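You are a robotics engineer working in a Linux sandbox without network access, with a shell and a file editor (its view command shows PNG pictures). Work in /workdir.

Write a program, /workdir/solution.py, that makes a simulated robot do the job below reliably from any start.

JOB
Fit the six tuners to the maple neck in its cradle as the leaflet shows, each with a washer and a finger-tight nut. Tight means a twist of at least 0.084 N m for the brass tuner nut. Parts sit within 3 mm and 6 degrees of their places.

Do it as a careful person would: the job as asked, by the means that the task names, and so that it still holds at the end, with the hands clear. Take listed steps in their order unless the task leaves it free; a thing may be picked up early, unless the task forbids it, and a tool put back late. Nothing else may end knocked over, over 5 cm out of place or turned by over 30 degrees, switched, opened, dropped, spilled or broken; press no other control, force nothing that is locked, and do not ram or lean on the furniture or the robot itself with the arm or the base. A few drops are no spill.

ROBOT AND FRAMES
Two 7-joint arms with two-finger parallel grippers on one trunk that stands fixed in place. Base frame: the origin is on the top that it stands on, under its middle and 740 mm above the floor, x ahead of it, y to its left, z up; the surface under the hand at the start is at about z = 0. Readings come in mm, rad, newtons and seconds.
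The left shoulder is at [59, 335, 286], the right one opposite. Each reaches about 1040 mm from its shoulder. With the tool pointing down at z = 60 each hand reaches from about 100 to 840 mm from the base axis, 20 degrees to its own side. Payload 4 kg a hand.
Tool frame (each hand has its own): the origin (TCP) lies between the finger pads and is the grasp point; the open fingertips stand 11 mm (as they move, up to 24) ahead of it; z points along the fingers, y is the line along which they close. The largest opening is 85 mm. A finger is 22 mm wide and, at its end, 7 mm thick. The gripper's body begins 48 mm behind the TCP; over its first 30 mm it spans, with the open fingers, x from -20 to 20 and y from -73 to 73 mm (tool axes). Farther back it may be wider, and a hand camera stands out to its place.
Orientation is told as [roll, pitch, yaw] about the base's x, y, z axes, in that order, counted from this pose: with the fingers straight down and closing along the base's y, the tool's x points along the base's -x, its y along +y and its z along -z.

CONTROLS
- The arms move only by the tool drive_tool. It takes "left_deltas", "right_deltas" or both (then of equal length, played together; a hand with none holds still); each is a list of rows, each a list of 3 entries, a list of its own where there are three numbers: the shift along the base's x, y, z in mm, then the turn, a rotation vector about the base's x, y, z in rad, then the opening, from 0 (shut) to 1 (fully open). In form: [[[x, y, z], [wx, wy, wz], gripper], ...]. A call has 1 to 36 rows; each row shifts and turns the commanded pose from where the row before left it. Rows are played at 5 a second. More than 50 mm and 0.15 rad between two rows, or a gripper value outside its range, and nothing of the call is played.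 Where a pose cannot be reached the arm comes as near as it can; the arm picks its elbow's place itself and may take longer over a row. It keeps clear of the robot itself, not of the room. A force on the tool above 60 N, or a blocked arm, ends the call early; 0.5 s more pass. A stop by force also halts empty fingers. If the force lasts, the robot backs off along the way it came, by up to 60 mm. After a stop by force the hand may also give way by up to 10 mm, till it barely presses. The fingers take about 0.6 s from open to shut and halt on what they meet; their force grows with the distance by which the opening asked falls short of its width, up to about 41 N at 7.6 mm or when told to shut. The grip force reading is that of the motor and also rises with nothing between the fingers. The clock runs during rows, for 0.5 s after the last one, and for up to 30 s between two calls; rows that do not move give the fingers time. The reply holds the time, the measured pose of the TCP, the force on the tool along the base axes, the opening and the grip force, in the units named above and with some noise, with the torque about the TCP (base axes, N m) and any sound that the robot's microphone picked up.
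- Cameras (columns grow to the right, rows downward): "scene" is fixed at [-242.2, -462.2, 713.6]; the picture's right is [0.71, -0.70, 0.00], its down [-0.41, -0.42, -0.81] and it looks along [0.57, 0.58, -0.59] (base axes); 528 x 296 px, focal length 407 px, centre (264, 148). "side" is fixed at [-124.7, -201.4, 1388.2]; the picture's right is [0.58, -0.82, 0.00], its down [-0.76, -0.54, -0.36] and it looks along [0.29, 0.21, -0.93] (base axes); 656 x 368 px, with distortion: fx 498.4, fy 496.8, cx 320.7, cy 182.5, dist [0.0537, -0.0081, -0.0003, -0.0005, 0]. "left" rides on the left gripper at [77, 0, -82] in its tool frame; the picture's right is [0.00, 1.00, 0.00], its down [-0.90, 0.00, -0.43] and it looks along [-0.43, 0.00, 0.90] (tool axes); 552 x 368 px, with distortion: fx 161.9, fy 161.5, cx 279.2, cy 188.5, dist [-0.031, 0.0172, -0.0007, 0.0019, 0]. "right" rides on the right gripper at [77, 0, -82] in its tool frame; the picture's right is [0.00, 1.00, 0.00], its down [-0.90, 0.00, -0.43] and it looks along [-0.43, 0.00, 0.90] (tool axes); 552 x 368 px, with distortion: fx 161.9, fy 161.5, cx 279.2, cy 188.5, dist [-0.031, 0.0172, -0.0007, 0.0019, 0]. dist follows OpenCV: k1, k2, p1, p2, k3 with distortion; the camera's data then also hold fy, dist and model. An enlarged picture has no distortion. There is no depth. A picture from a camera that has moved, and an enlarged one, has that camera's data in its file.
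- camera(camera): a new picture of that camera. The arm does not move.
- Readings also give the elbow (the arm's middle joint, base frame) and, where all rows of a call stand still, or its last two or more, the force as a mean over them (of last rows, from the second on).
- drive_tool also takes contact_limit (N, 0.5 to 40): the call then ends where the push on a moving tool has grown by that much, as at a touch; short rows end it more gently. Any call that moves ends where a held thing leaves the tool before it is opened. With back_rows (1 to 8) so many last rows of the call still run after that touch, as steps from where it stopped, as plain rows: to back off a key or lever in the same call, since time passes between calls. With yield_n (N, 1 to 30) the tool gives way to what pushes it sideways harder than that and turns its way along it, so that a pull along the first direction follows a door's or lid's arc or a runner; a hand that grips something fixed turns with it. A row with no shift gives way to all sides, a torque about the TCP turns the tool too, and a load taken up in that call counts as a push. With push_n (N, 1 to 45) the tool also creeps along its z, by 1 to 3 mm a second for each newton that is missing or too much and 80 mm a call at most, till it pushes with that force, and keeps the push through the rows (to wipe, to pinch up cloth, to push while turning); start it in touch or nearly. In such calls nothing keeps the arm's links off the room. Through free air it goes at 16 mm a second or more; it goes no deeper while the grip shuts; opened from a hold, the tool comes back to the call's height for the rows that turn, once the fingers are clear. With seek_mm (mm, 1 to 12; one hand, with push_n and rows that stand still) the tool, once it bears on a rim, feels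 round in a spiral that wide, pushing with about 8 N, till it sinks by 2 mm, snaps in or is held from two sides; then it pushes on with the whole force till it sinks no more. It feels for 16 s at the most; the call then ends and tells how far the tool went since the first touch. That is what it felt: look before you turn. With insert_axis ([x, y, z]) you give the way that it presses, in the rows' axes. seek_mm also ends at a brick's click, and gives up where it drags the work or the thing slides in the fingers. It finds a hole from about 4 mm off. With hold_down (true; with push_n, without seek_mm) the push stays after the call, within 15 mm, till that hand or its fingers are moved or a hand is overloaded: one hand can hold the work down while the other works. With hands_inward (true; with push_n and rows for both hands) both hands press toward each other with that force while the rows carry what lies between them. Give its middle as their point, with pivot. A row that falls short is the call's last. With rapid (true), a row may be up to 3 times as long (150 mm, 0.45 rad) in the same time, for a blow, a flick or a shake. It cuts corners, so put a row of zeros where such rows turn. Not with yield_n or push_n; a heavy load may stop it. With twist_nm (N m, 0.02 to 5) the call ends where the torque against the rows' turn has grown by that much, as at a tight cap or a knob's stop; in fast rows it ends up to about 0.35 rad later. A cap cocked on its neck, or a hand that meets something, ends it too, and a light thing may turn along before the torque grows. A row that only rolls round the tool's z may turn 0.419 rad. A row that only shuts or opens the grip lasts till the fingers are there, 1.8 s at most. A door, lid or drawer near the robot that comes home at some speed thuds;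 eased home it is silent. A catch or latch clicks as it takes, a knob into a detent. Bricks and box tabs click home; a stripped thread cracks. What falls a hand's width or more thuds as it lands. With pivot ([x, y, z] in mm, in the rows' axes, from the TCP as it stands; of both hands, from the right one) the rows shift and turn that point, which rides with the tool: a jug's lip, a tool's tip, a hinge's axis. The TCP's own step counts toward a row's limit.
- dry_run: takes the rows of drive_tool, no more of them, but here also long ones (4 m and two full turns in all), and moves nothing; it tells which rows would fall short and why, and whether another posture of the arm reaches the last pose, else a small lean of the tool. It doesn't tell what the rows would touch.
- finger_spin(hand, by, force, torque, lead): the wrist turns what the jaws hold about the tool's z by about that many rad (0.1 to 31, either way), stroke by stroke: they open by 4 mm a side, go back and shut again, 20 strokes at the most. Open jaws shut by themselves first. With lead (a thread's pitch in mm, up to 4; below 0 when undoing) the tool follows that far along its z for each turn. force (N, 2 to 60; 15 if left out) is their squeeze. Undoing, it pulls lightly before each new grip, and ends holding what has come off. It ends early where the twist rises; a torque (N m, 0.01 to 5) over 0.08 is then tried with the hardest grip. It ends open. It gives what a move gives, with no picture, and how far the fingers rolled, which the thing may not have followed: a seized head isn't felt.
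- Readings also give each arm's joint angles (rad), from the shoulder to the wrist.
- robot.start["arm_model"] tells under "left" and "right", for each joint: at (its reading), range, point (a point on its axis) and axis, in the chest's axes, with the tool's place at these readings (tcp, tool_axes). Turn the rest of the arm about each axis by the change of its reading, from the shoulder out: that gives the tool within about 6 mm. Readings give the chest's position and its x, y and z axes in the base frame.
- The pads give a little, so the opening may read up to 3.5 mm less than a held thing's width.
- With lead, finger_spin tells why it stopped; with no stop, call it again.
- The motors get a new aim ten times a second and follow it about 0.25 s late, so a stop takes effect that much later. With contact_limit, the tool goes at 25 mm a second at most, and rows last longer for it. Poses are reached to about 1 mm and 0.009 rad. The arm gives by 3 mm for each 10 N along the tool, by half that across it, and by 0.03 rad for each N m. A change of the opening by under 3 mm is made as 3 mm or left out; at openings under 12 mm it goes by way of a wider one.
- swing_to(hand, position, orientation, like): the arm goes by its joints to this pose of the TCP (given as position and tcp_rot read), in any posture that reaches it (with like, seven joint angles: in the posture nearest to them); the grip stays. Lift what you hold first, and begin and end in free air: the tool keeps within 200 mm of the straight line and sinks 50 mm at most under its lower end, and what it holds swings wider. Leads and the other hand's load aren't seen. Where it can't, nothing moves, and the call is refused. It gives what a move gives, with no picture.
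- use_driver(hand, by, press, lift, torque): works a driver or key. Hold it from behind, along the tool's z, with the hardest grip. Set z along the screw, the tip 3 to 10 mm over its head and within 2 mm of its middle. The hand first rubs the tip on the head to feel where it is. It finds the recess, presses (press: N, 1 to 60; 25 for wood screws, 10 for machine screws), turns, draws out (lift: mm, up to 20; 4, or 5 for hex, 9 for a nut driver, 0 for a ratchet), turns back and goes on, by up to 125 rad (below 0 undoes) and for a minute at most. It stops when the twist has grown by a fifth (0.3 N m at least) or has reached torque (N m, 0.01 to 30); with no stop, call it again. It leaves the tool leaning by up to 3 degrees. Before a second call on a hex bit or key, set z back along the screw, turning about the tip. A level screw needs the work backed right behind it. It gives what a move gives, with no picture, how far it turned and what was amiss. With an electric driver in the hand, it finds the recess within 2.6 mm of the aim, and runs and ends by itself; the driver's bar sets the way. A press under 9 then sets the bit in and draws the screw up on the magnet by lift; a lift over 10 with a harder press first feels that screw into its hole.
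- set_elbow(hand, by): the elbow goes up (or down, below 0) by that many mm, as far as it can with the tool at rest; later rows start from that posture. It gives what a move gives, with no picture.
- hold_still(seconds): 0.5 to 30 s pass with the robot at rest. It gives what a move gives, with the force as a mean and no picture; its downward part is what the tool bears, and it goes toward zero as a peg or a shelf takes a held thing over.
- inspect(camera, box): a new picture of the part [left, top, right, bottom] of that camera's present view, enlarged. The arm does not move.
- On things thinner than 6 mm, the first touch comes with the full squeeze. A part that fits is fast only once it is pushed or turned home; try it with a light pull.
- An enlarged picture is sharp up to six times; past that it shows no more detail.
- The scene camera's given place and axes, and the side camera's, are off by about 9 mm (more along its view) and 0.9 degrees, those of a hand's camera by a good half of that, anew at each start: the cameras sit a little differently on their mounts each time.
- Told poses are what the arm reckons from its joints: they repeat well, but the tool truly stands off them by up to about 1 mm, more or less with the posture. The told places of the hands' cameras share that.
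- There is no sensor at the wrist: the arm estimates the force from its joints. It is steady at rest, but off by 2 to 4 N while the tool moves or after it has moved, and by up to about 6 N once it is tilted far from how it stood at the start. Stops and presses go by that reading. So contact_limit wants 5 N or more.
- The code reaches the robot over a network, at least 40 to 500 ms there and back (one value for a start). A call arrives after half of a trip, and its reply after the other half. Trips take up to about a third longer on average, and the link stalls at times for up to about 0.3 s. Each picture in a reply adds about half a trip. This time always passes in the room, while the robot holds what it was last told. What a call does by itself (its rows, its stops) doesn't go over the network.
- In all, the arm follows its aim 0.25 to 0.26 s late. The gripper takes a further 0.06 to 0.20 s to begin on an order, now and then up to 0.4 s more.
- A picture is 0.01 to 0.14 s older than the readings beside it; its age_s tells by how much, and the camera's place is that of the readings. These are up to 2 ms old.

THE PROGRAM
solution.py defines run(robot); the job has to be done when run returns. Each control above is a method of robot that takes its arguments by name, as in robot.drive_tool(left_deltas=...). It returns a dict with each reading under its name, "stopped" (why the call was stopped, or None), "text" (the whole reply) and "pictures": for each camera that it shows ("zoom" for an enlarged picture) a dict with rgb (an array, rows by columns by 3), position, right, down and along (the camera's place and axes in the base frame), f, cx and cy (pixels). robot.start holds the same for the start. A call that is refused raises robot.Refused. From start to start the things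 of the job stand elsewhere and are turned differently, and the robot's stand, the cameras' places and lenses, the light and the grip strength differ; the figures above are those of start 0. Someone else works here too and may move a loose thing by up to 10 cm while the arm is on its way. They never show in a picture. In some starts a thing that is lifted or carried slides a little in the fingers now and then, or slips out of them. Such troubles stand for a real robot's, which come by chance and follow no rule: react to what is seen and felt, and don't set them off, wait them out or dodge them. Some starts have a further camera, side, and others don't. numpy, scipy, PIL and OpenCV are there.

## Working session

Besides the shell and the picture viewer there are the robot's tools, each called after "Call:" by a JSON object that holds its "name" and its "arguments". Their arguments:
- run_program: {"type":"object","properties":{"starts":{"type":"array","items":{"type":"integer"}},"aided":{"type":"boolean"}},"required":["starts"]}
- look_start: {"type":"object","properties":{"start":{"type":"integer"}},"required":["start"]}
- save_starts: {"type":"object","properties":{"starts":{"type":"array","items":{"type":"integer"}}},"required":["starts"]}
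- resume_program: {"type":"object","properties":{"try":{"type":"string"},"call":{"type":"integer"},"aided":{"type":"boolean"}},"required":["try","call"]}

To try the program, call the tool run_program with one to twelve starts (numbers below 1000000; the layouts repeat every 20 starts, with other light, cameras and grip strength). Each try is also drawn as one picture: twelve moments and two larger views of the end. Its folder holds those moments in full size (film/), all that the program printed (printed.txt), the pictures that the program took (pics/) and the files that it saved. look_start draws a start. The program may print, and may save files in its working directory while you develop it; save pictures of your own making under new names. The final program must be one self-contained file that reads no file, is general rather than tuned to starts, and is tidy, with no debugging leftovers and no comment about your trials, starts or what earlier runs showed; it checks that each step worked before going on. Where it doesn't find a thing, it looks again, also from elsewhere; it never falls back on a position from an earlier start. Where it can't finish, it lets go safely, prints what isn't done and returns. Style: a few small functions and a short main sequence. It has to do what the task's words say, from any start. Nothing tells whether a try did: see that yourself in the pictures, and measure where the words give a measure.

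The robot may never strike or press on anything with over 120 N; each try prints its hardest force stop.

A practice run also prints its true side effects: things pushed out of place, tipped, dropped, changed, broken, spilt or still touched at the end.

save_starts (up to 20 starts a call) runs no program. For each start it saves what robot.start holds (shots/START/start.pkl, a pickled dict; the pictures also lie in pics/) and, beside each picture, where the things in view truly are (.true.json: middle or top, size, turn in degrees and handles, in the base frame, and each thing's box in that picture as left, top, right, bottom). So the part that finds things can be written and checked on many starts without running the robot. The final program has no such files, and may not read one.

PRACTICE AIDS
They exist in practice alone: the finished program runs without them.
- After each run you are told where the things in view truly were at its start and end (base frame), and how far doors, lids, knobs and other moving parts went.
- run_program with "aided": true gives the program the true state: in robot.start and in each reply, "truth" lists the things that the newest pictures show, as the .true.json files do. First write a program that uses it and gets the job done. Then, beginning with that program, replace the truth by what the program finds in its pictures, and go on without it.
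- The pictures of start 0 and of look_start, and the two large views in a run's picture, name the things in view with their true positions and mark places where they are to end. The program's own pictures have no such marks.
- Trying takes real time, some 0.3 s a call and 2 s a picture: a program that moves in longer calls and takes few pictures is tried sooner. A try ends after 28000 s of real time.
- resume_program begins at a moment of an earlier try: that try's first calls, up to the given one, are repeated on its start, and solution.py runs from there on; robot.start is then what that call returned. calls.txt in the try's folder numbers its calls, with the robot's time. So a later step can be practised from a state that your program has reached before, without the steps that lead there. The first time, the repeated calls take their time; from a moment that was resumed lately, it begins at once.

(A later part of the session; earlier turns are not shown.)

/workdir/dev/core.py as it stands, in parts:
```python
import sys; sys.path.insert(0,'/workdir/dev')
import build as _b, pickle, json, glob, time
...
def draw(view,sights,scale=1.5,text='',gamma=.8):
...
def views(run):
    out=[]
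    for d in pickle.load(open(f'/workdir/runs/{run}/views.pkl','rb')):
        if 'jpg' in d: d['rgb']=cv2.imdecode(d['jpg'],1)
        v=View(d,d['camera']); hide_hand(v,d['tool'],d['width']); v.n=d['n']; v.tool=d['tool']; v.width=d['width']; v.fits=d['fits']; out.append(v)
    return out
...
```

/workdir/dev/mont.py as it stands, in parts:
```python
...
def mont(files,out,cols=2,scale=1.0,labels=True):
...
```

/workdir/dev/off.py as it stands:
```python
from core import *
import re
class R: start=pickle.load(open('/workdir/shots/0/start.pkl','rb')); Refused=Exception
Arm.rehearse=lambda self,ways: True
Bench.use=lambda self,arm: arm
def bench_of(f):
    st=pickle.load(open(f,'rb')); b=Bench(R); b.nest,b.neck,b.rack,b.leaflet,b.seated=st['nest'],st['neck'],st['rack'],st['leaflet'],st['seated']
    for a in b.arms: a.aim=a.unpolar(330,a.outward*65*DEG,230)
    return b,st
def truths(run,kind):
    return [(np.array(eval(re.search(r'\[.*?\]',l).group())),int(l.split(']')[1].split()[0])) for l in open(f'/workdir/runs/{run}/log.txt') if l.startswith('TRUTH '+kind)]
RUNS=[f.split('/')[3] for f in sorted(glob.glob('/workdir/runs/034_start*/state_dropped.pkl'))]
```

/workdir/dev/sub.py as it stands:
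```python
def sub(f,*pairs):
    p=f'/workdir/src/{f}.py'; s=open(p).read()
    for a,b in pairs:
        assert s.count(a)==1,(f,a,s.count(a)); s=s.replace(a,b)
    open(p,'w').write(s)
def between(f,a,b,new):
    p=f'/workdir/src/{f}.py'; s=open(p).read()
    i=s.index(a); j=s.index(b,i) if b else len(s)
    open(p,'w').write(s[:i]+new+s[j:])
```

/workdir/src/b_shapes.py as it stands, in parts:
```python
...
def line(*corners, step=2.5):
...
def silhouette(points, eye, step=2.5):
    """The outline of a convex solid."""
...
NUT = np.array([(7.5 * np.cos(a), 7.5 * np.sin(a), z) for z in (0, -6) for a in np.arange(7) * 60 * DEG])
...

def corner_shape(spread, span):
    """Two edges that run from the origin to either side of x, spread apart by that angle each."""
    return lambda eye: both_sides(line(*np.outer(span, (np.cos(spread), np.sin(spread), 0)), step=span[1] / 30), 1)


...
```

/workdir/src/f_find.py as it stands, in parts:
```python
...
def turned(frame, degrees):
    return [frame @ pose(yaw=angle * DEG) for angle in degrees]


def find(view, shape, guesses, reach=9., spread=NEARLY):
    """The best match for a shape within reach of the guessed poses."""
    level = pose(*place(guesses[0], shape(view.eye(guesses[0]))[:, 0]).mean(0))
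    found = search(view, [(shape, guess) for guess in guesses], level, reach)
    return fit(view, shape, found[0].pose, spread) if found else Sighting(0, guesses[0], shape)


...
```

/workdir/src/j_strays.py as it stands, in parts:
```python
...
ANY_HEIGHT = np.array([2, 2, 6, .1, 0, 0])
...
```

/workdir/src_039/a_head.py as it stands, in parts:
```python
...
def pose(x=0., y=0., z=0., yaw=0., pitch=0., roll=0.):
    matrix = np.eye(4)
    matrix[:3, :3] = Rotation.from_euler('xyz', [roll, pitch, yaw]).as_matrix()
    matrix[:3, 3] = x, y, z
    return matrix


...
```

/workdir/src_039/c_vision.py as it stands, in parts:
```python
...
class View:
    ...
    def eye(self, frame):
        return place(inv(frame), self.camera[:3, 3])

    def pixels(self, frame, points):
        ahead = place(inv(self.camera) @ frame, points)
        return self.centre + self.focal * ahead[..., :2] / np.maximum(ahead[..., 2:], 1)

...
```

View /workdir/view/a.png

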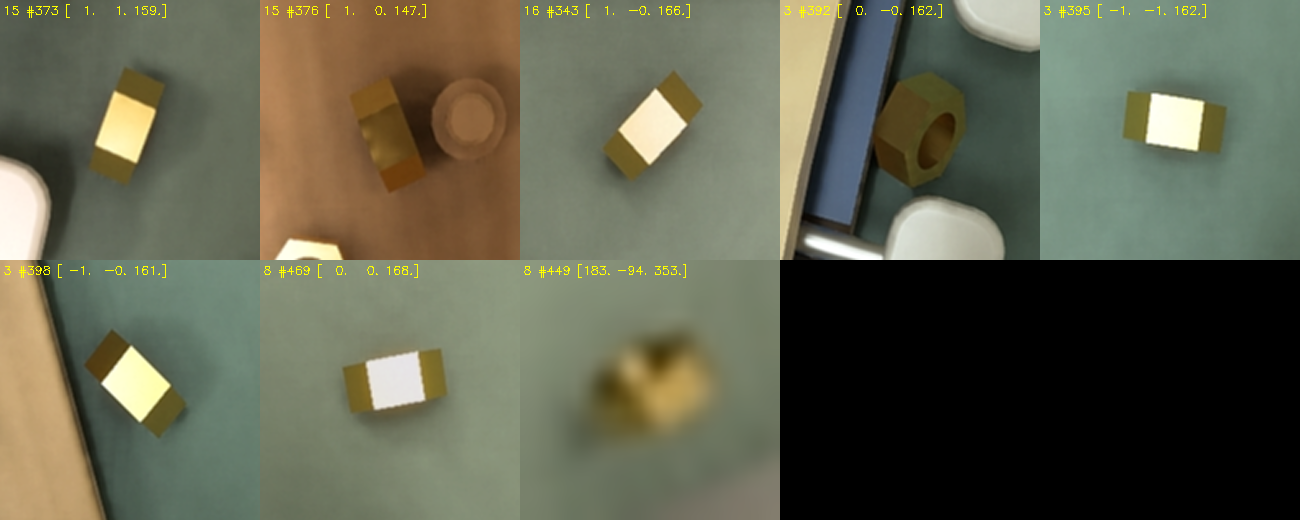

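```bash
cd /workdir; cat > /tmp/p.py <<'EOF'
import sys; sys.path.insert(0,'/workdir/dev')
from sub import *
sub('b_shapes',('''def corner_shape(''','''def standing_nut_shape(eye):
    """A nut that stands on a flat; the origin is on the upper flat and x runs along the bore."""
    corners = NUT[:, [2, 0, 1]] + (3, 0, -6.5)
    return np.concatenate([silhouette(corners, eye, 1.5), line(*corners[[1, 8]], step=1), line(*corners[[2, 9]], step=1)])


def corner_shape('''))
EOF
python3 /tmp/p.py; cd dev; cat > t30.py <<'EOF'
from off import *
ims=[]
for run in RUNS:
    V=views(run)[-14:]
    for p,t in truths(run,'nut'):
        if 30<t<150:
            c=[(norm(v.pixels(pose(),p)-(276,184))+norm(v.eye(pose(*p))),v) for v in V]; v=min(c,key=lambda c:c[0])[1]
            s=find(v,standing_nut_shape,turned(pose(*p[:2],p[2]+6),range(0,180,6)),9,ANY_HEIGHT)
            u=v.pixels(pose(),p).astype(int); im=draw(v,[s],1)
            im=cv2.resize(cv2.getRectSubPix(im,(200,200),tuple(map(float,u))),(260,260),interpolation=cv2.INTER_CUBIC)
            cv2.putText(im,'%s f%d dz %.1f'%(run[9:],v.focal,s.pose[2,3]-p[2]-6),(3,14),0,.4,(0,255,255)); ims.append(im)
mont(ims,'/workdir/view/a.png',5,1)
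EOF
python3 t30.py
```

```text
(no output)
```

View /workdir/view/a.png

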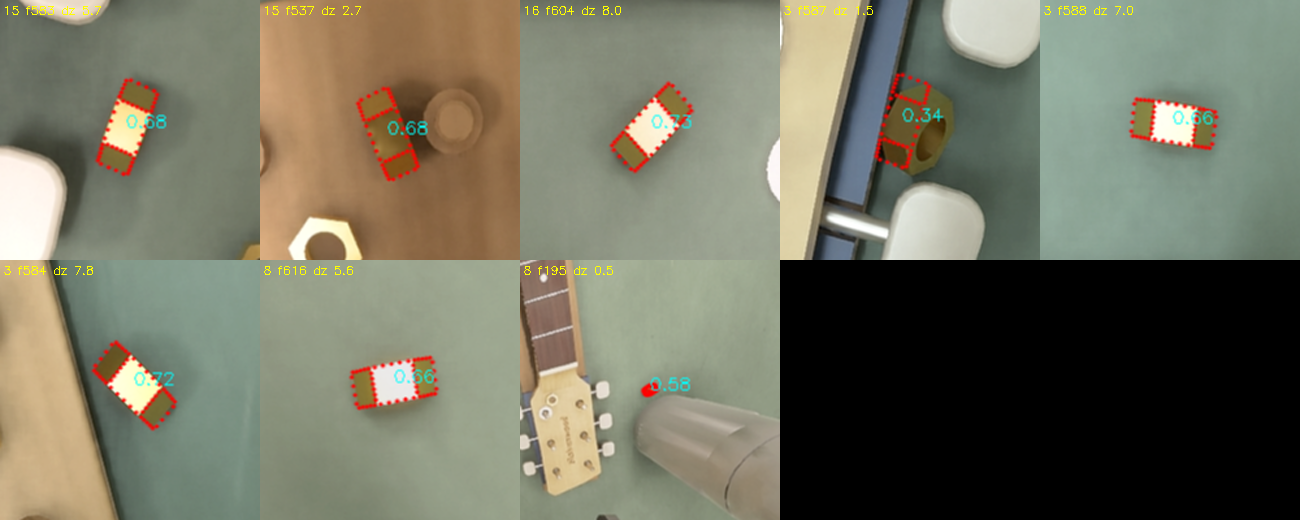

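```bash
cd /workdir; ls; wc -l src/*.py; cat src/a_head.py src/b_shapes.py | cut -c1-200
```

```text
dev
pics
runs
shots
solution.py
src
src_028
src_034
src_039
start0
view
   59 src/a_head.py
  170 src/b_shapes.py
  123 src/c_vision.py
  266 src/d_arm.py
  159 src/e_bench.py
  120 src/f_find.py
  208 src/g_tuners.py
  149 src/h_neck.py
  149 src/i_rings.py
  194 src/j_strays.py
  116 src/k_tighten.py
   26 src/m_main.py
 1739 total
"""Fits six tuners to a guitar neck: tuners into the nest, neck over the posts, washers, nuts.

Lengths are in mm, angles in rad, and poses are 4 x 4 matrices in the base frame. Things are found
by laying the edges of their shapes over the pictures of the hand cameras.
"""
import itertools
from collections import namedtuple
from contextlib import suppress

import cv2
import numpy as np
from numpy.linalg import inv, norm
from scipy import fft, ndimage
from scipy.sparse.csgraph import dijkstra
from scipy.spatial import KDTree
from scipy.spatial.transform import Rotation

DEG = np.pi / 180
UP = np.array([0., 0., 1.])


class Trouble(Exception):
    """A step did not work out."""


# ---------------------------------------------------------------- poses

def pose(x=0., y=0., z=0., yaw=0., pitch=0., roll=0.):
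    matrix = np.eye(4)
    matrix[:3, :3] = Rotation.from_euler('xyz', [roll, pitch, yaw]).as_matrix()
    matrix[:3, 3] = x, y, z
    return matrix


def place(frame, points):
    return np.asarray(points, float) @ frame[:3, :3].T + frame[:3, 3]


def moved(frame, by):
    return pose(*by) @ frame


def yaw_of(frame):
    return np.arctan2(-frame[0, 1], frame[1, 1])


def turn_between(a, b):
    return Rotation.from_matrix(b[:3, :3] @ a[:3, :3].T).as_rotvec()


def lean(frame):
    """The angle between a pose's z axis and the vertical."""
    return np.arccos(np.clip(frame[2, 2], -1, 1))


def apart(a, b):
    """Distance between two poses, seen from above."""
    return norm(a[:2, 3] - b[:2, 3])


# ---------------------------------------------------------------- shapes
# A shape takes the eye's place in its own frame and gives its edges: pairs of close points.

def line(*corners, step=2.5):
    edges = []
    for a, b in zip(np.array(corners[:-1], float), np.array(corners[1:], float)):
        count = max(1, round(norm(b - a) / step))
        at = a + np.outer((np.arange(count) + 1) / (count + 1), b - a)
        edges.append(np.stack([at, at + .1 * (b - a) / norm(b - a)], 1))
    return np.concatenate(edges)


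def flat(corners, z, step=2.5):
    return line(*[(x, y, z) for x, y in corners], step=step)


def ring(x, y, z, radius, count=16, stretch=1., squareness=2.):
    angle = (np.arange(count)[:, None] + [.5, .51]) * 2 * np.pi / count
    cos, sin = np.cos(angle), np.sin(angle)
    radius = radius / (abs(cos) ** squareness + abs(sin) ** squareness) ** (1 / squareness)
    return np.stack([x + radius * cos, y + stretch * radius * sin, z + 0 * angle], -1)


def rod(a, b, radius, eye):
    side = np.cross(np.subtract(b, a), eye - a)
    side *= radius / norm(side)
    return np.concatenate([line(a + side, b + side), line(a - side, b - side)])


def slab(x, y, low, high, radius, bevel=0., stretch=1., squareness=2.):
    """Points on a rounded, upright solid."""
    layers = (low, radius - bevel), (low + bevel, radius), (high - bevel, radius), (high, radius - bevel)
    return np.concatenate([ring(x, y, z, size, 48, stretch, squareness)[:, 0] for z, size in layers])


def silhouette(points, eye, step=2.5):
    """The outline of a convex solid."""
    ahead = points.mean(0) - eye
    seen = (points - eye) @ np.linalg.svd(ahead[None])[2][1:].T / ((points - eye) @ ahead)[:, None]
    hull = cv2.convexHull(np.float32(1e5 * seen), returnPoints=False).ravel()
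    corners = points[np.r_[hull, hull[0]]]
    run = np.r_[0, np.cumsum(norm(np.diff(corners, axis=0), axis=1))]
    at = np.arange(step / 2, run[-1], step)[:, None] + [0, .1]
    return np.stack([np.interp(at, run, column) for column in corners.T], -1)


def both_sides(edges, axis):
    return np.concatenate([edges, edges * np.where(np.arange(3) == axis, -1, 1)])


def finger_shape(eye):
    """The open fingers and the palm, in the tool frame."""
    side = [(10.93, y, z) for y, z in ((44.3, 0), (44.3, -27.03), (49.54, -27.03), (49.54, 7.23), (44.3, 7.23))]
    return both_sides(np.concatenate([
        line(*side[:2], step=4), line(*side[1:3], step=1.3), line(*side[2:4], step=3), line(*side[3:], step=1.7),
        line((7.6, 55.77, -16), (7.6, 55.77, -26)),
        line((-10.93, 42.85, 4), (-10.93, 42.85, -26), step=3),
        line((6, 42.85, 10.4), (-6, 42.85, 10.4), step=3),
        line((10.15, 8, -49.17), (10.15, 14.5, -49.17), step=1.1)]), 1)


def nest_shape(eye):
    """The top of the blue nest; the origin is at its middle."""
    corners = [(0, -67.5), (43, -67.5)]
    for y in (-42, 0, 42):
        corners += [(43, y - 7.9), (35.5, y - 7.9), (35.5, y - 11), (12.5, y - 11), (12.5, y + 11),
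                    (35.5, y + 11), (35.5, y - 1.1), (43, y - 1.1)]
    return both_sides(flat(corners + [(43, 69.5), (0, 69.5)], 0, 5), 0)


TREBLE, BASS = 1, -1  # the side of the post that the shaft lies on
SEATS = {(side, row): pose(-22 * side, 1.5 + 42 * row, -6, np.pi * (side == TREBLE))
         for side in (TREBLE, BASS) for row in (-1, 0, 1)}  # the tuners' poses in the nest
KEY = slab(35.2, 6, 3.1, 7.9, 8.83, .8, 1.205, 3.1)
HOUSING = slab(2, 1.5, 0, 11, 10.8, 1.3, .972, 20)
LID = flat([(12.2, -8.9), (12.2, 11.9), (-7.4, 11.9), (-7.4, -8.9), (12.2, -8.9)], 11, 3.5)
KNOB = slab(0, 0, 42.6, 44.7, 3, 1)
MIDDLE = 16, 0, 15


def tuner_body(side):
    """Key, shaft and housing; the origin is under the post and x points to the key."""
    def shape(eye):
        eye = eye * [1, side, 1]
        return np.concatenate([silhouette(KEY, eye), silhouette(HOUSING, eye, 6), LID,
                               rod((15, 6, 5.6), (26, 6, 5.6), 2.25, eye)]) * [1, side, 1]
    return shape


def post_shape(eye):
    return np.concatenate([silhouette(KNOB, eye, 1.7), ring(0, 0, 44.7, 2, 8), rod((0, 0, 26), (0, 0, 33), 4, eye)])


def tuner_shape(side):
    def shape(eye):
        return np.concatenate([tuner_body(side)(eye), post_shape(eye), rod((0, 0, 13), (0, 0, 21), 4.5, eye)])
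    return shape


def fallen_shape(side, face):
    """The key, the glints on the rods, and the side of the housing at y = face, if that is up."""
    def shape(eye):
        eye = eye * [1, side, 1]
        edges = [silhouette(KEY, eye, 3), rod((0, 0, 13), (0, 0, 22), 1.9, eye),
                 rod((0, 0, 23), (0, 0, 33), 3.7, eye), rod((0, 0, 34), (0, 0, 43), 1.7, eye)]
        if face:
            edges += [rod((14, 6, 5.6), (26, 6, 5.6), 1.3, eye),
                      line(*[(x, face, z) for x, z in ((-7.8, .8), (12, .8), (12, 10.2), (-7.8, 10.2), (-7.8, .8))])]
        else:
            edges += [line((13, -4, .8), (13, -8.5, .8), (13, -8.5, 10.2), (13, 11.5, 10.2), step=2)]
        return np.concatenate(edges) * [1, side, 1]
    return shape


def resting(side, pitch, roll, twist):
    """The pose of a tuner that has come to rest at these angles, in degrees, with its middle over the origin."""
    frame = pose(pitch=pitch * DEG, roll=side * roll * DEG) @ pose(yaw=side * twist * DEG)
    lowest = place(frame, np.concatenate([KEY, HOUSING, KNOB]) * [1, side, 1])[:, 2].min()
    return moved(frame, -np.r_[place(frame, MIDDLE)[:2], lowest])


HOLES = [(x, y) for y in (-42, 0, 42) for x in (-22, 22)]
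HEAD = (28, -68), (37, -59), (36.7, 2), (39, 73), (29, 81), (-12, 71), (-39, 61), (-36.7, 2), (-37, -59), (-28, -68)


def head_shape(eye):
    """The face of the headstock; the origin is amid the holes and y points to the tip."""
    return np.concatenate([flat(HEAD, 0, 8)] + [ring(x, y, 0, 5.1, 12) for x, y in HOLES])


def posts_shape(eye):
    """The headstock with the posts through it."""
    feet = [np.array([x, y, -25.]) for x, y in HOLES]
    return np.concatenate([head_shape(eye)[:-6 * 12]] + [post_shape(eye - foot) + foot for foot in feet])


def neck_shape(eye):
    sides = both_sides(line((21.5, -92, 14), (27.5, -537, 14), step=10), 0)
    dots = [ring(0, y, 14, 3, 8) for y in (-175.5, -234.5, -287, -334)]
    return np.concatenate([head_shape(eye), sides] + dots)


WASHER = slab(0, 0, -1.6, 0, 8)  # the origin is on the top face, as for the nut
NUT = np.array([(7.5 * np.cos(a), 7.5 * np.sin(a), z) for z in (0, -6) for a in np.arange(7) * 60 * DEG])


def washer_shape(eye):
    return np.concatenate([silhouette(WASHER, eye, 1.8), ring(0, 0, 0, 4.35)])


def nut_shape(eye):
    return np.concatenate([silhouette(NUT, eye, 2.5), line(*NUT[:7]), ring(0, 0, 0, 4.35)])


def standing_nut_shape(eye):
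    """A nut that stands on a flat; the origin is on the upper flat and x runs along the bore."""
    corners = NUT[:, [2, 0, 1]] + (3, 0, -6.5)
    return np.concatenate([silhouette(corners, eye, 1.5), line(*corners[[1, 8]], step=1), line(*corners[[2, 9]], step=1)])


def corner_shape(spread, span):
    """Two edges that run from the origin to either side of x, spread apart by that angle each."""
    return lambda eye: both_sides(line(*np.outer(span, (np.cos(spread), np.sin(spread), 0)), step=span[1] / 30), 1)


def rack_shape(eye):
    """The six washers and six nuts on their pegs; the origin is amid them."""
    pegs = itertools.product(((-21, 0, 8), (21, 4.4, 6.9)), range(-100, 101, 40))
    return np.concatenate([ring(x, y, z, radius, 10) for (x, z, rim), y in pegs for radius in (rim, 4.35)])
```

```bash
cd /workdir; cat src/c_vision.py src/d_arm.py | cut -c1-200
```

```text
# ---------------------------------------------------------------- seeing

FAINT = .05  # an edge this steep, in log brightness per pixel, counts half
Sighting = namedtuple('Sighting', 'score pose shape')


def score_of(sighting):
    return sighting.score


def camera_pose(picture):
    matrix = pose(*picture['position'])
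    axes = np.column_stack([picture['right'], picture['down'], picture['along']])
    matrix[:3, :3] = Rotation.from_matrix(axes).as_matrix()
    return matrix


class View:
    """An undistorted picture with the pose of its camera."""

    def __init__(self, picture, camera):
        self.camera = camera
        self.focal, self.centre = picture['f'], np.array([picture['cx'], picture['cy']]) - .5
        self.image = np.log(picture['rgb'].astype(np.float32) + 20)
        self.free = np.pad(np.ones(np.subtract(self.image.shape[:2], 6), np.uint8), 3)

    def hide(self, frame, *spans):
        """Leaves out what lies behind a box."""
        corners = self.pixels(frame, list(itertools.product(*spans))).astype(np.int32)
        cv2.fillConvexPoly(self.free, cv2.convexHull(corners), 0)

    def eye(self, frame):
        return place(inv(frame), self.camera[:3, 3])

    def pixels(self, frame, points):
        ahead = place(inv(self.camera) @ frame, points)
        return self.centre + self.focal * ahead[..., :2] / np.maximum(ahead[..., 2:], 1)

    def shows(self, pixels):
        cells = np.clip(pixels, 0, np.subtract(self.free.shape[::-1], 1)).astype(int)
        return self.free[cells[..., 1], cells[..., 0]] > 0

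    def colours(self, pixels):
        return cv2.remap(self.image, pixels.astype(np.float32), None, cv2.INTER_LINEAR,
                         borderMode=cv2.BORDER_REPLICATE)


def edge_field(view, frame, ticks):
    """Edges on the frame's xy plane, as complex numbers of twice their normal's angle."""
    fine = np.add.outer(ticks, np.array([-.25, .25]) * (ticks[1] - ticks[0])).ravel()
    pixels = view.pixels(frame, np.stack(np.meshgrid(fine, fine, 0.), -1)[:, :, 0])
    image = cv2.resize(view.colours(pixels), (len(ticks),) * 2, interpolation=cv2.INTER_AREA)
    slope = (cv2.Sobel(image, -1, 1, 0) + 1j * cv2.Sobel(image, -1, 0, 1)) / 8
    field = (slope ** 2).sum(2) * view.shows(pixels[::2, ::2])
    return ndimage.gaussian_filter(field / (abs(field) + FAINT ** 2), .7).astype(np.complex64)


def search(view, guesses, frame, reach, count=1):
    """Slides each guess (shape, pose) over the frame's xy plane; gives the best matches."""
    eye, outlines = view.eye(frame), []
    grain = max(.7, min(1.3, reach / 25))
    for shape, guess in guesses:
        edges = place(inv(frame) @ guess, shape(view.eye(guess)))
        outlines.append((eye + (edges - eye) * eye[2] / (eye[2] - edges[..., 2:]))[..., :2])
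    size = fft.next_fast_len(2 * int((reach + max(abs(o).max() for o in outlines)) / grain) + 4)
    ticks = (np.arange(size) - size // 2) * grain
    field = fft.fft2(edge_field(view, frame, ticks))
    best, winner = np.zeros((size, size)), np.zeros((size, size), int)
    for index, outline in enumerate(outlines):
        stamp = np.zeros((size, size), np.complex64)
        cells = np.round(outline[:, 0] / grain).astype(int)
        normal = (outline[:, 1] - outline[:, 0]) @ [1j, -1]
        np.add.at(stamp, (cells[:, 1], cells[:, 0]), (normal / abs(normal)) ** 2 / len(cells))
        score = fft.ifft2(field * fft.fft2(stamp).conj()).real
        winner[score > best] = index
        best = np.maximum(best, score)
    best[np.hypot(*np.meshgrid(ticks, ticks)) > reach] = 0
    rows, columns = np.nonzero((best == ndimage.maximum_filter(best, int(12 / grain))) & (best > 0))
    found = []
    for i in np.argsort(-best[rows, columns])[:count]:
        shape, guess = guesses[winner[rows[i], columns[i]]]
        shift = frame[:3, :2] @ ticks[[columns[i], rows[i]]]
        found.append(Sighting(best[rows[i], columns[i]], moved(guess, shift), shape))
    return found


def nearby_edges(view, pixels, blur):
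    """For each edge of a shape: its normal, the way to the picture's edge and how clear that is."""
    along = pixels[:, 1] - pixels[:, 0]
    along /= norm(along, axis=1, keepdims=True) + 1e-9
    normal = along[:, ::-1] * [-1, 1]
    steps = np.arange(-np.ceil(3 * blur) - 1, np.ceil(3 * blur) + 1.1, .5)
    across = pixels[:, :1] + normal[:, None] * steps[:, None]
    profiles = np.array([view.colours(across + k * along[:, None]) for k in (-1.5, 0, 1.5)])
    slope = ((profiles[:, :, 2:] - profiles[:, :, :-2]).mean(0) ** 2).sum(2)
    askew = ((profiles[2] - profiles[0])[:, 2:-2] ** 2).sum(2)
    peak = (slope[:, 1:-1] >= slope[:, :-2]) & (slope[:, 1:-1] > slope[:, 2:])
    strength = slope[:, 1:-1] / (slope[:, 1:-1] + askew / 4 + FAINT ** 2)
    weight = peak * strength ** 2 * np.exp(-.5 * (steps[2:-2] / blur) ** 2)
    offset = weight @ steps[2:-2] / (weight.sum(1) + 1e-9)
    return normal, offset, weight.max(1) * view.shows(pixels[:, 0])


def fit(view, shape, start, spread, slack=1.5):
    """Refines a pose; spread tells how far x, y, z, yaw, pitch and roll may be off."""
    change, probes = np.zeros(6), np.diag([.1, .1, .1, .001, .001, .001])
    middle = place(start, shape(view.eye(start))[:, 0].mean(0))
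    scale = view.focal / norm(middle - view.camera[:3, 3])
    sharp = max(1., .2 * scale)
    for blur in np.r_[np.geomspace(max(slack * scale, sharp), sharp, 8), [sharp] * 3]:
        frame = start @ pose(*change)
        edges = shape(view.eye(frame))
        pixels = view.pixels(frame, edges)
        normal, offset, weight = nearby_edges(view, pixels, blur)
        shifts = [view.pixels(start @ pose(*change + p), edges[:, 0]) - pixels[:, 0] for p in probes]
        slopes = (np.array(shifts) * normal).sum(2).T / probes.diagonal() * spread
        weighted = slopes.T * weight / blur ** 2
        change = spread * np.linalg.solve(weighted @ slopes + np.eye(6), weighted @ (
            offset + slopes @ (change / np.maximum(spread, 1e-9))))
    score = weight.sum() / max(view.shows(pixels[:, 0]).sum(), .6 * len(weight))
    return Sighting(score, start @ pose(*change), shape)


# ---------------------------------------------------------------- the arms

FULL = 85.      # widest opening
WRIST = 310.    # the wrist joint lies this far behind the TCP
UPPER_ARM, FOREARM = 421., 315.
CRUISE = 112.   # a TCP this high clears everything on the mat
FLIP = pose(pitch=np.pi)
HEADINGS = np.arange(24) * 15 * DEG
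HULL = np.array([  # balls round the hand: x, y, z, radius
    (0, 30, -45, 22), (0, -30, -45, 22), (0, 0, -90, 45), (84, 0, -92, 32),
    (35, 0, -165, 55), (0, 0, -230, 50), (0, 0, -300, 55)], float)


def fingertips(width):
    """How far the fingertips lie ahead of the TCP."""
    return np.sqrt(56.5 ** 2 - (width / 2 - 5.5) ** 2) - 32.5


def tool(tip, heading, tilt=0., width=11.):
    """The pose with the fingertips at tip. The camera looks along heading; tilt leans the wrist that way."""
    return pose(*tip, heading, tilt) @ FLIP @ pose(z=-fingertips(width))


def tilt_of(frame):
    return np.arcsin(frame[2, 0])


def straight(a, b, stride=40.):
    shift, turn = b[:3, 3] - a[:3, 3], turn_between(a, b)
    count = int(max(norm(shift) / stride, norm(turn) / .13)) + 1
    path = []
    for share in np.arange(1, count + 1) / count:
        path.append(moved(a, share * shift))
        path[-1][:3, :3] = Rotation.from_rotvec(share * turn).as_matrix() @ a[:3, :3]
    return path


def hide_hand(view, hand, width):
    gap, tip = width / 2, fingertips(width)
    for side in (-1, 1):
        view.hide(hand, (-11.5, 11.5), (side * gap, side * (gap + 7.5)), (tip - 3, tip - 38))
        view.hide(hand, (-9, 9), (side * (gap + 1), side * (gap + 14)), (tip - 11, tip - 45))
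        view.hide(hand, (-14, 14), (side * (gap + 1), side * 70), (tip - 42, -70))
    view.hide(hand, (-20, 20), (-70, 70), (-48, -70))


class Arm:
    """One arm with its gripper and its camera."""

    def __init__(self, bench, side):
        self.bench, self.side, start = bench, side, bench.robot.start
        self.model, self.lens = start['arm_model'][side], start['pictures'][side]
        self.joints = np.add(start['chest position'], self.model['point'])
        self.shoulder = np.r_[self.joints[0, :2], self.joints[1, 2]]
        self.mount = inv(self.pose) @ camera_pose(self.lens)
        self.home, self.aim, self.opening = self.pose, self.pose, FULL
        self.outward = np.sign(self.shoulder[1])

    def reading(self, name):
        return self.bench.readings[f'{self.side}_{name}']

    @property
    def pose(self):
        return pose(*self.reading('position'), *self.reading('tcp_rot')[::-1]) @ FLIP

    @property
    def width(self):
        return self.reading('gripper_width')

    def rows(self, path):
        return [[list(b[:3, 3] - a[:3, 3]), list(turn_between(a, b)), self.opening / FULL]
                for a, b in zip([self.aim] + path, path)]

    def polar(self, frame):
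        """The wrist's distance and bearing from the foot, the height, the heading off that bearing, tilt and roll."""
        x, y, _ = place(frame, (0, 0, -WRIST)) - self.shoulder
        bearing, heading = np.arctan2(y, x), np.arctan2(-frame[1, 0], -frame[0, 0])
        return np.array([np.hypot(x, y), bearing, frame[2, 3], (heading - bearing) % (2 * np.pi),
                         tilt_of(frame), np.arctan2(frame[2, 1], -frame[2, 2])])

    def unpolar(self, distance, bearing, height, heading=np.pi, tilt=0., roll=0.):
        frame = pose(0, 0, 0, bearing + heading, tilt, roll) @ FLIP
        wrist = self.shoulder[:2] + distance * np.array([np.cos(bearing), np.sin(bearing)])
        return moved(frame, (*wrist + WRIST * frame[:2, 2], height))

    def strain(self, frame):
        """By how many mm a pose is out of reach or too near to something; 0 if it is fine."""
        distance, bearing, _, heading, *_ = self.polar(frame)
        height = place(frame, (0, 0, -WRIST))[2] - self.shoulder[2]
        reach = np.hypot(distance, height)
        folded = np.clip((reach ** 2 + FOREARM ** 2 - UPPER_ARM ** 2) / (2 * reach * FOREARM), -1, 1)
        forearm = pose(yaw=bearing, pitch=np.arccos(folded) - np.arctan2(height, distance))
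        _, sideways, upward = frame[:3, 2] @ forearm[:3, :3]
        bent_back = 100 * (upward + .1 - .4 * abs(sideways))  # there the wrist would flip over
        twisted = 100 * (abs(heading - np.pi) - 165 * DEG)
        balls = place(frame, HULL[:, :3])
        gap = min(np.minimum(self.bench.gaps(balls), balls[:, 2]) - HULL[:, 3])
        return sum(max(0, over) for over in (252 - reach, reach - 720, 170 - distance, bent_back, twisted, -gap))

    def arc(self, a, b, bulge):
        """The steps from a to b, both given as polar, that go round the arm's foot."""
        half = min(abs(b[1] - a[1]) / 2, 1.3)
        for count in itertools.count(1):
            path = []
            for share in np.linspace(0, 1, count + 1):
                at = a + share * (b - a)
                chord = at[0] * np.cos(half) / np.cos((2 * share - 1) * half)
                at[0] = max(chord, min(a[0], b[0], 260)) + bulge * np.sin(np.pi * share)
                path.append(self.unpolar(*at))
            if all(norm((v - u)[:3, 3]) < 45 and norm(turn_between(u, v)) < .14 for u, v in zip(path, path[1:])):
                return path[1:]

    def way(self, start, goal):
        """A way up, over everything and down to goal. If need be, the hand goes upright in between."""
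        ways = []
        for height, bulge in itertools.product((CRUISE, 160, 220, 280), (0, 90)):
            a, b = (self.polar(moved(end, UP * max(0, height - end[2, 3]))) for end in (start, goal))
            over = self.arc(a, b, bulge)
            if height > CRUISE and norm([a[4:], b[4:]]) > .1:
                first, last = np.r_[a[:4], 0, 0], np.r_[b[:4], 0, 0]
                upright = self.arc(a, first, 0) + self.arc(first, last, bulge) + self.arc(last, b, 0)
                over = min(over, upright, key=self.strain_along)
            ways.append((self.strain_along(over), straight(start, self.unpolar(*a)) + over + straight(over[-1], goal)))
            if ways[-1][0] == 0:
                break
        return min(ways, key=lambda way: way[0])[1]

    def strain_along(self, path):
        return sum(map(self.strain, path))

    def may_reach(self, *stops):
        return not any(self.strain(stop) or self.strain(moved(stop, UP * max(0, CRUISE - stop[2, 3])))
                       for stop in stops)

    def reaches(self, *stops, then=()):
        """Whether the hand can travel to these poses in turn; the robot is asked, too."""
        if not self.may_reach(*stops):
            return False
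        self.bench.use(self)
        while not self.rehearse([self.way(a, b) for a, b in zip((self.aim, *stops), stops)] + [then]):
            if not self.wound_up(.5):
                return False
            self.unwind()
        return True

    def rehearse(self, ways):
        path = [step for way in ways for step in way[::-(len(way) * len(ways) // 34 + 1)][::-1]]
        with suppress(Trouble):
            reply = self.bench.call('dry_run', **{f'{self.side}_deltas': self.rows(path)})
            return not any('short' in name for name in reply)
        return False

    def travel(self, goal):
        """Goes up, over everything and down to goal; straight there if that is nearly overhead."""
        if self.miss(moved(goal, UP * (self.aim - goal)[2, 3])) > 6:
            above = moved(goal, UP * max(0, CRUISE - goal[2, 3]))
            self.drive(self.way(self.aim, above))
            if self.wound_up() or self.miss(above) > 6:
                self.unwind()
                self.drive(self.way(self.aim, above))
            if self.miss(above) > 12:
                raise Trouble(f'the {self.side} hand did not get to its place')
        if self.miss(goal) > 1.4:
            self.move(goal)

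    def wound_up(self, limit=2.):
        """Whether the shoulder is near its end, or the upper arm or forearm is rolled past limit."""
        return (np.abs(self.reading('joint angles')[:5:2]) > (2.5, limit, limit)).any()

    def pose_at(self, angles):
        """Where the tool is at these joint angles."""
        frame = np.eye(4)
        for point, axis, turn in zip(self.joints, self.model['axis'], angles - self.model['at']):
            spin = pose(*point)
            spin[:3, :3] = Rotation.from_rotvec(np.multiply(axis, turn)).as_matrix()
            frame = frame @ spin @ pose(*-point)
        return frame @ self.home

    def swing(self, angles):
        goal = self.pose_at(angles)
        self.bench.readings = self.bench.call(
            'swing_to', hand=self.side, position=list(goal[:3, 3]), like=list(angles),
            orientation=list(Rotation.from_matrix((goal @ FLIP)[:3, :3]).as_euler('xyz')))
        self.aim = self.pose
        print('   ', self.reading('joint angles'), self.miss(goal))  #D

    def unwind(self):
        """Swings to a plain posture in small steps, well out to the side where there is room for it."""
        bearing = self.outward * 80 * DEG
        plain = np.array([-bearing, .4, 0, 1.4, 0, 1.35, 0])
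        for stride in (.5, .4, .3):
            print('UNWIND', self.reading('joint angles'))  #D
            self.drive(self.way(self.aim, self.unpolar(480, bearing, 280)))
            wound = np.array(self.reading('joint angles'))
            for angles in np.linspace(wound, plain, int(abs(plain - wound).max() / stride) + 2)[1:]:
                with suppress(Trouble):
                    self.swing(angles)
            if not self.wound_up(.5):
                return
        raise Trouble(f'the {self.side} arm cannot be unwound')

    def miss(self, goal):
        """How far the hand is off a pose; 0.01 rad count as 1 mm."""
        return max(norm((goal - self.pose)[:3, 3]), 100 * norm(turn_between(self.pose, goal)))

    def move(self, goal, stride=40.):
        self.drive(straight(self.aim, goal, stride))
        self.settle(goal)

    def settle(self, goal):
        """Makes up for a small lag; a large one means that the arm was held up."""
        if self.miss(goal) > 12:
            raise Trouble(f'the {self.side} hand did not get to its place')
        if self.miss(goal) > 1.4:
            self.aim = self.pose
            self.drive(straight(self.aim, goal))

    def drive(self, path, **options):
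        return self.bench.drive({self: path}, **options)

    def feel(self, goal, limit=7):
        """Goes slowly to goal, or till it meets something; gives how far short of goal it ends."""
        self.drive(straight(self.aim, goal, 1.4), contact_limit=limit)
        return norm((self.pose - goal)[:3, 3])

    def grip(self, opening):
        self.opening = opening
        self.drive([self.aim])

    def rise(self, by):
        self.move(moved(self.aim, UP * by))

    def view(self, point, size):
        """An enlarged picture that shows size mm round point."""
        camera, lens = self.pose @ self.mount, self.lens
        ahead = place(inv(camera), point)
        frame = np.array(lens['rgb'].shape[1::-1])
        half = np.clip(lens['f'] * size / 2 / ahead[2] / frame[1], 1 / 12, 1 / 2) * frame
        middle = np.clip(lens['f'] * ahead[:2] / ahead[2] + (lens['cx'], lens['cy']), half, frame - half)
        view = View(self.picture([*middle - half, *middle + half]), camera)
        hide_hand(view, self.pose, self.width)
        return view

    def picture(self, box):
        return self.bench.call('inspect', camera=self.side, box=[int(b) for b in box])['pictures']['zoom']

    def calibrate(self):
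        """Finds how the camera truly sits, from the look of the open fingers."""
        x, y = self.lens['cx'], self.lens['cy']
        view = View(self.picture([x - 135, y - 1, x + 135, y + 179]), np.eye(4))
        to_camera = inv(self.mount)

        def shape(eye):
            return place(to_camera, finger_shape(eye))

        starts = [search(view, [(shape, pose(z=z))], pose(z=95), 14)[0] for z in range(-24, 26, 2)]
        best = max((fit(view, shape, start.pose, np.array([4, 4, 4, .012, .012, .012]), 2)
                    for start in sorted(starts, key=score_of)[-6:]), key=score_of)
        if best.score > .75:
            self.mount = self.mount @ inv(best.pose)
        return best.score > .75

    def park(self, distance=330.):
        self.travel(self.unpolar(distance, self.outward * 65 * DEG, 230))
```

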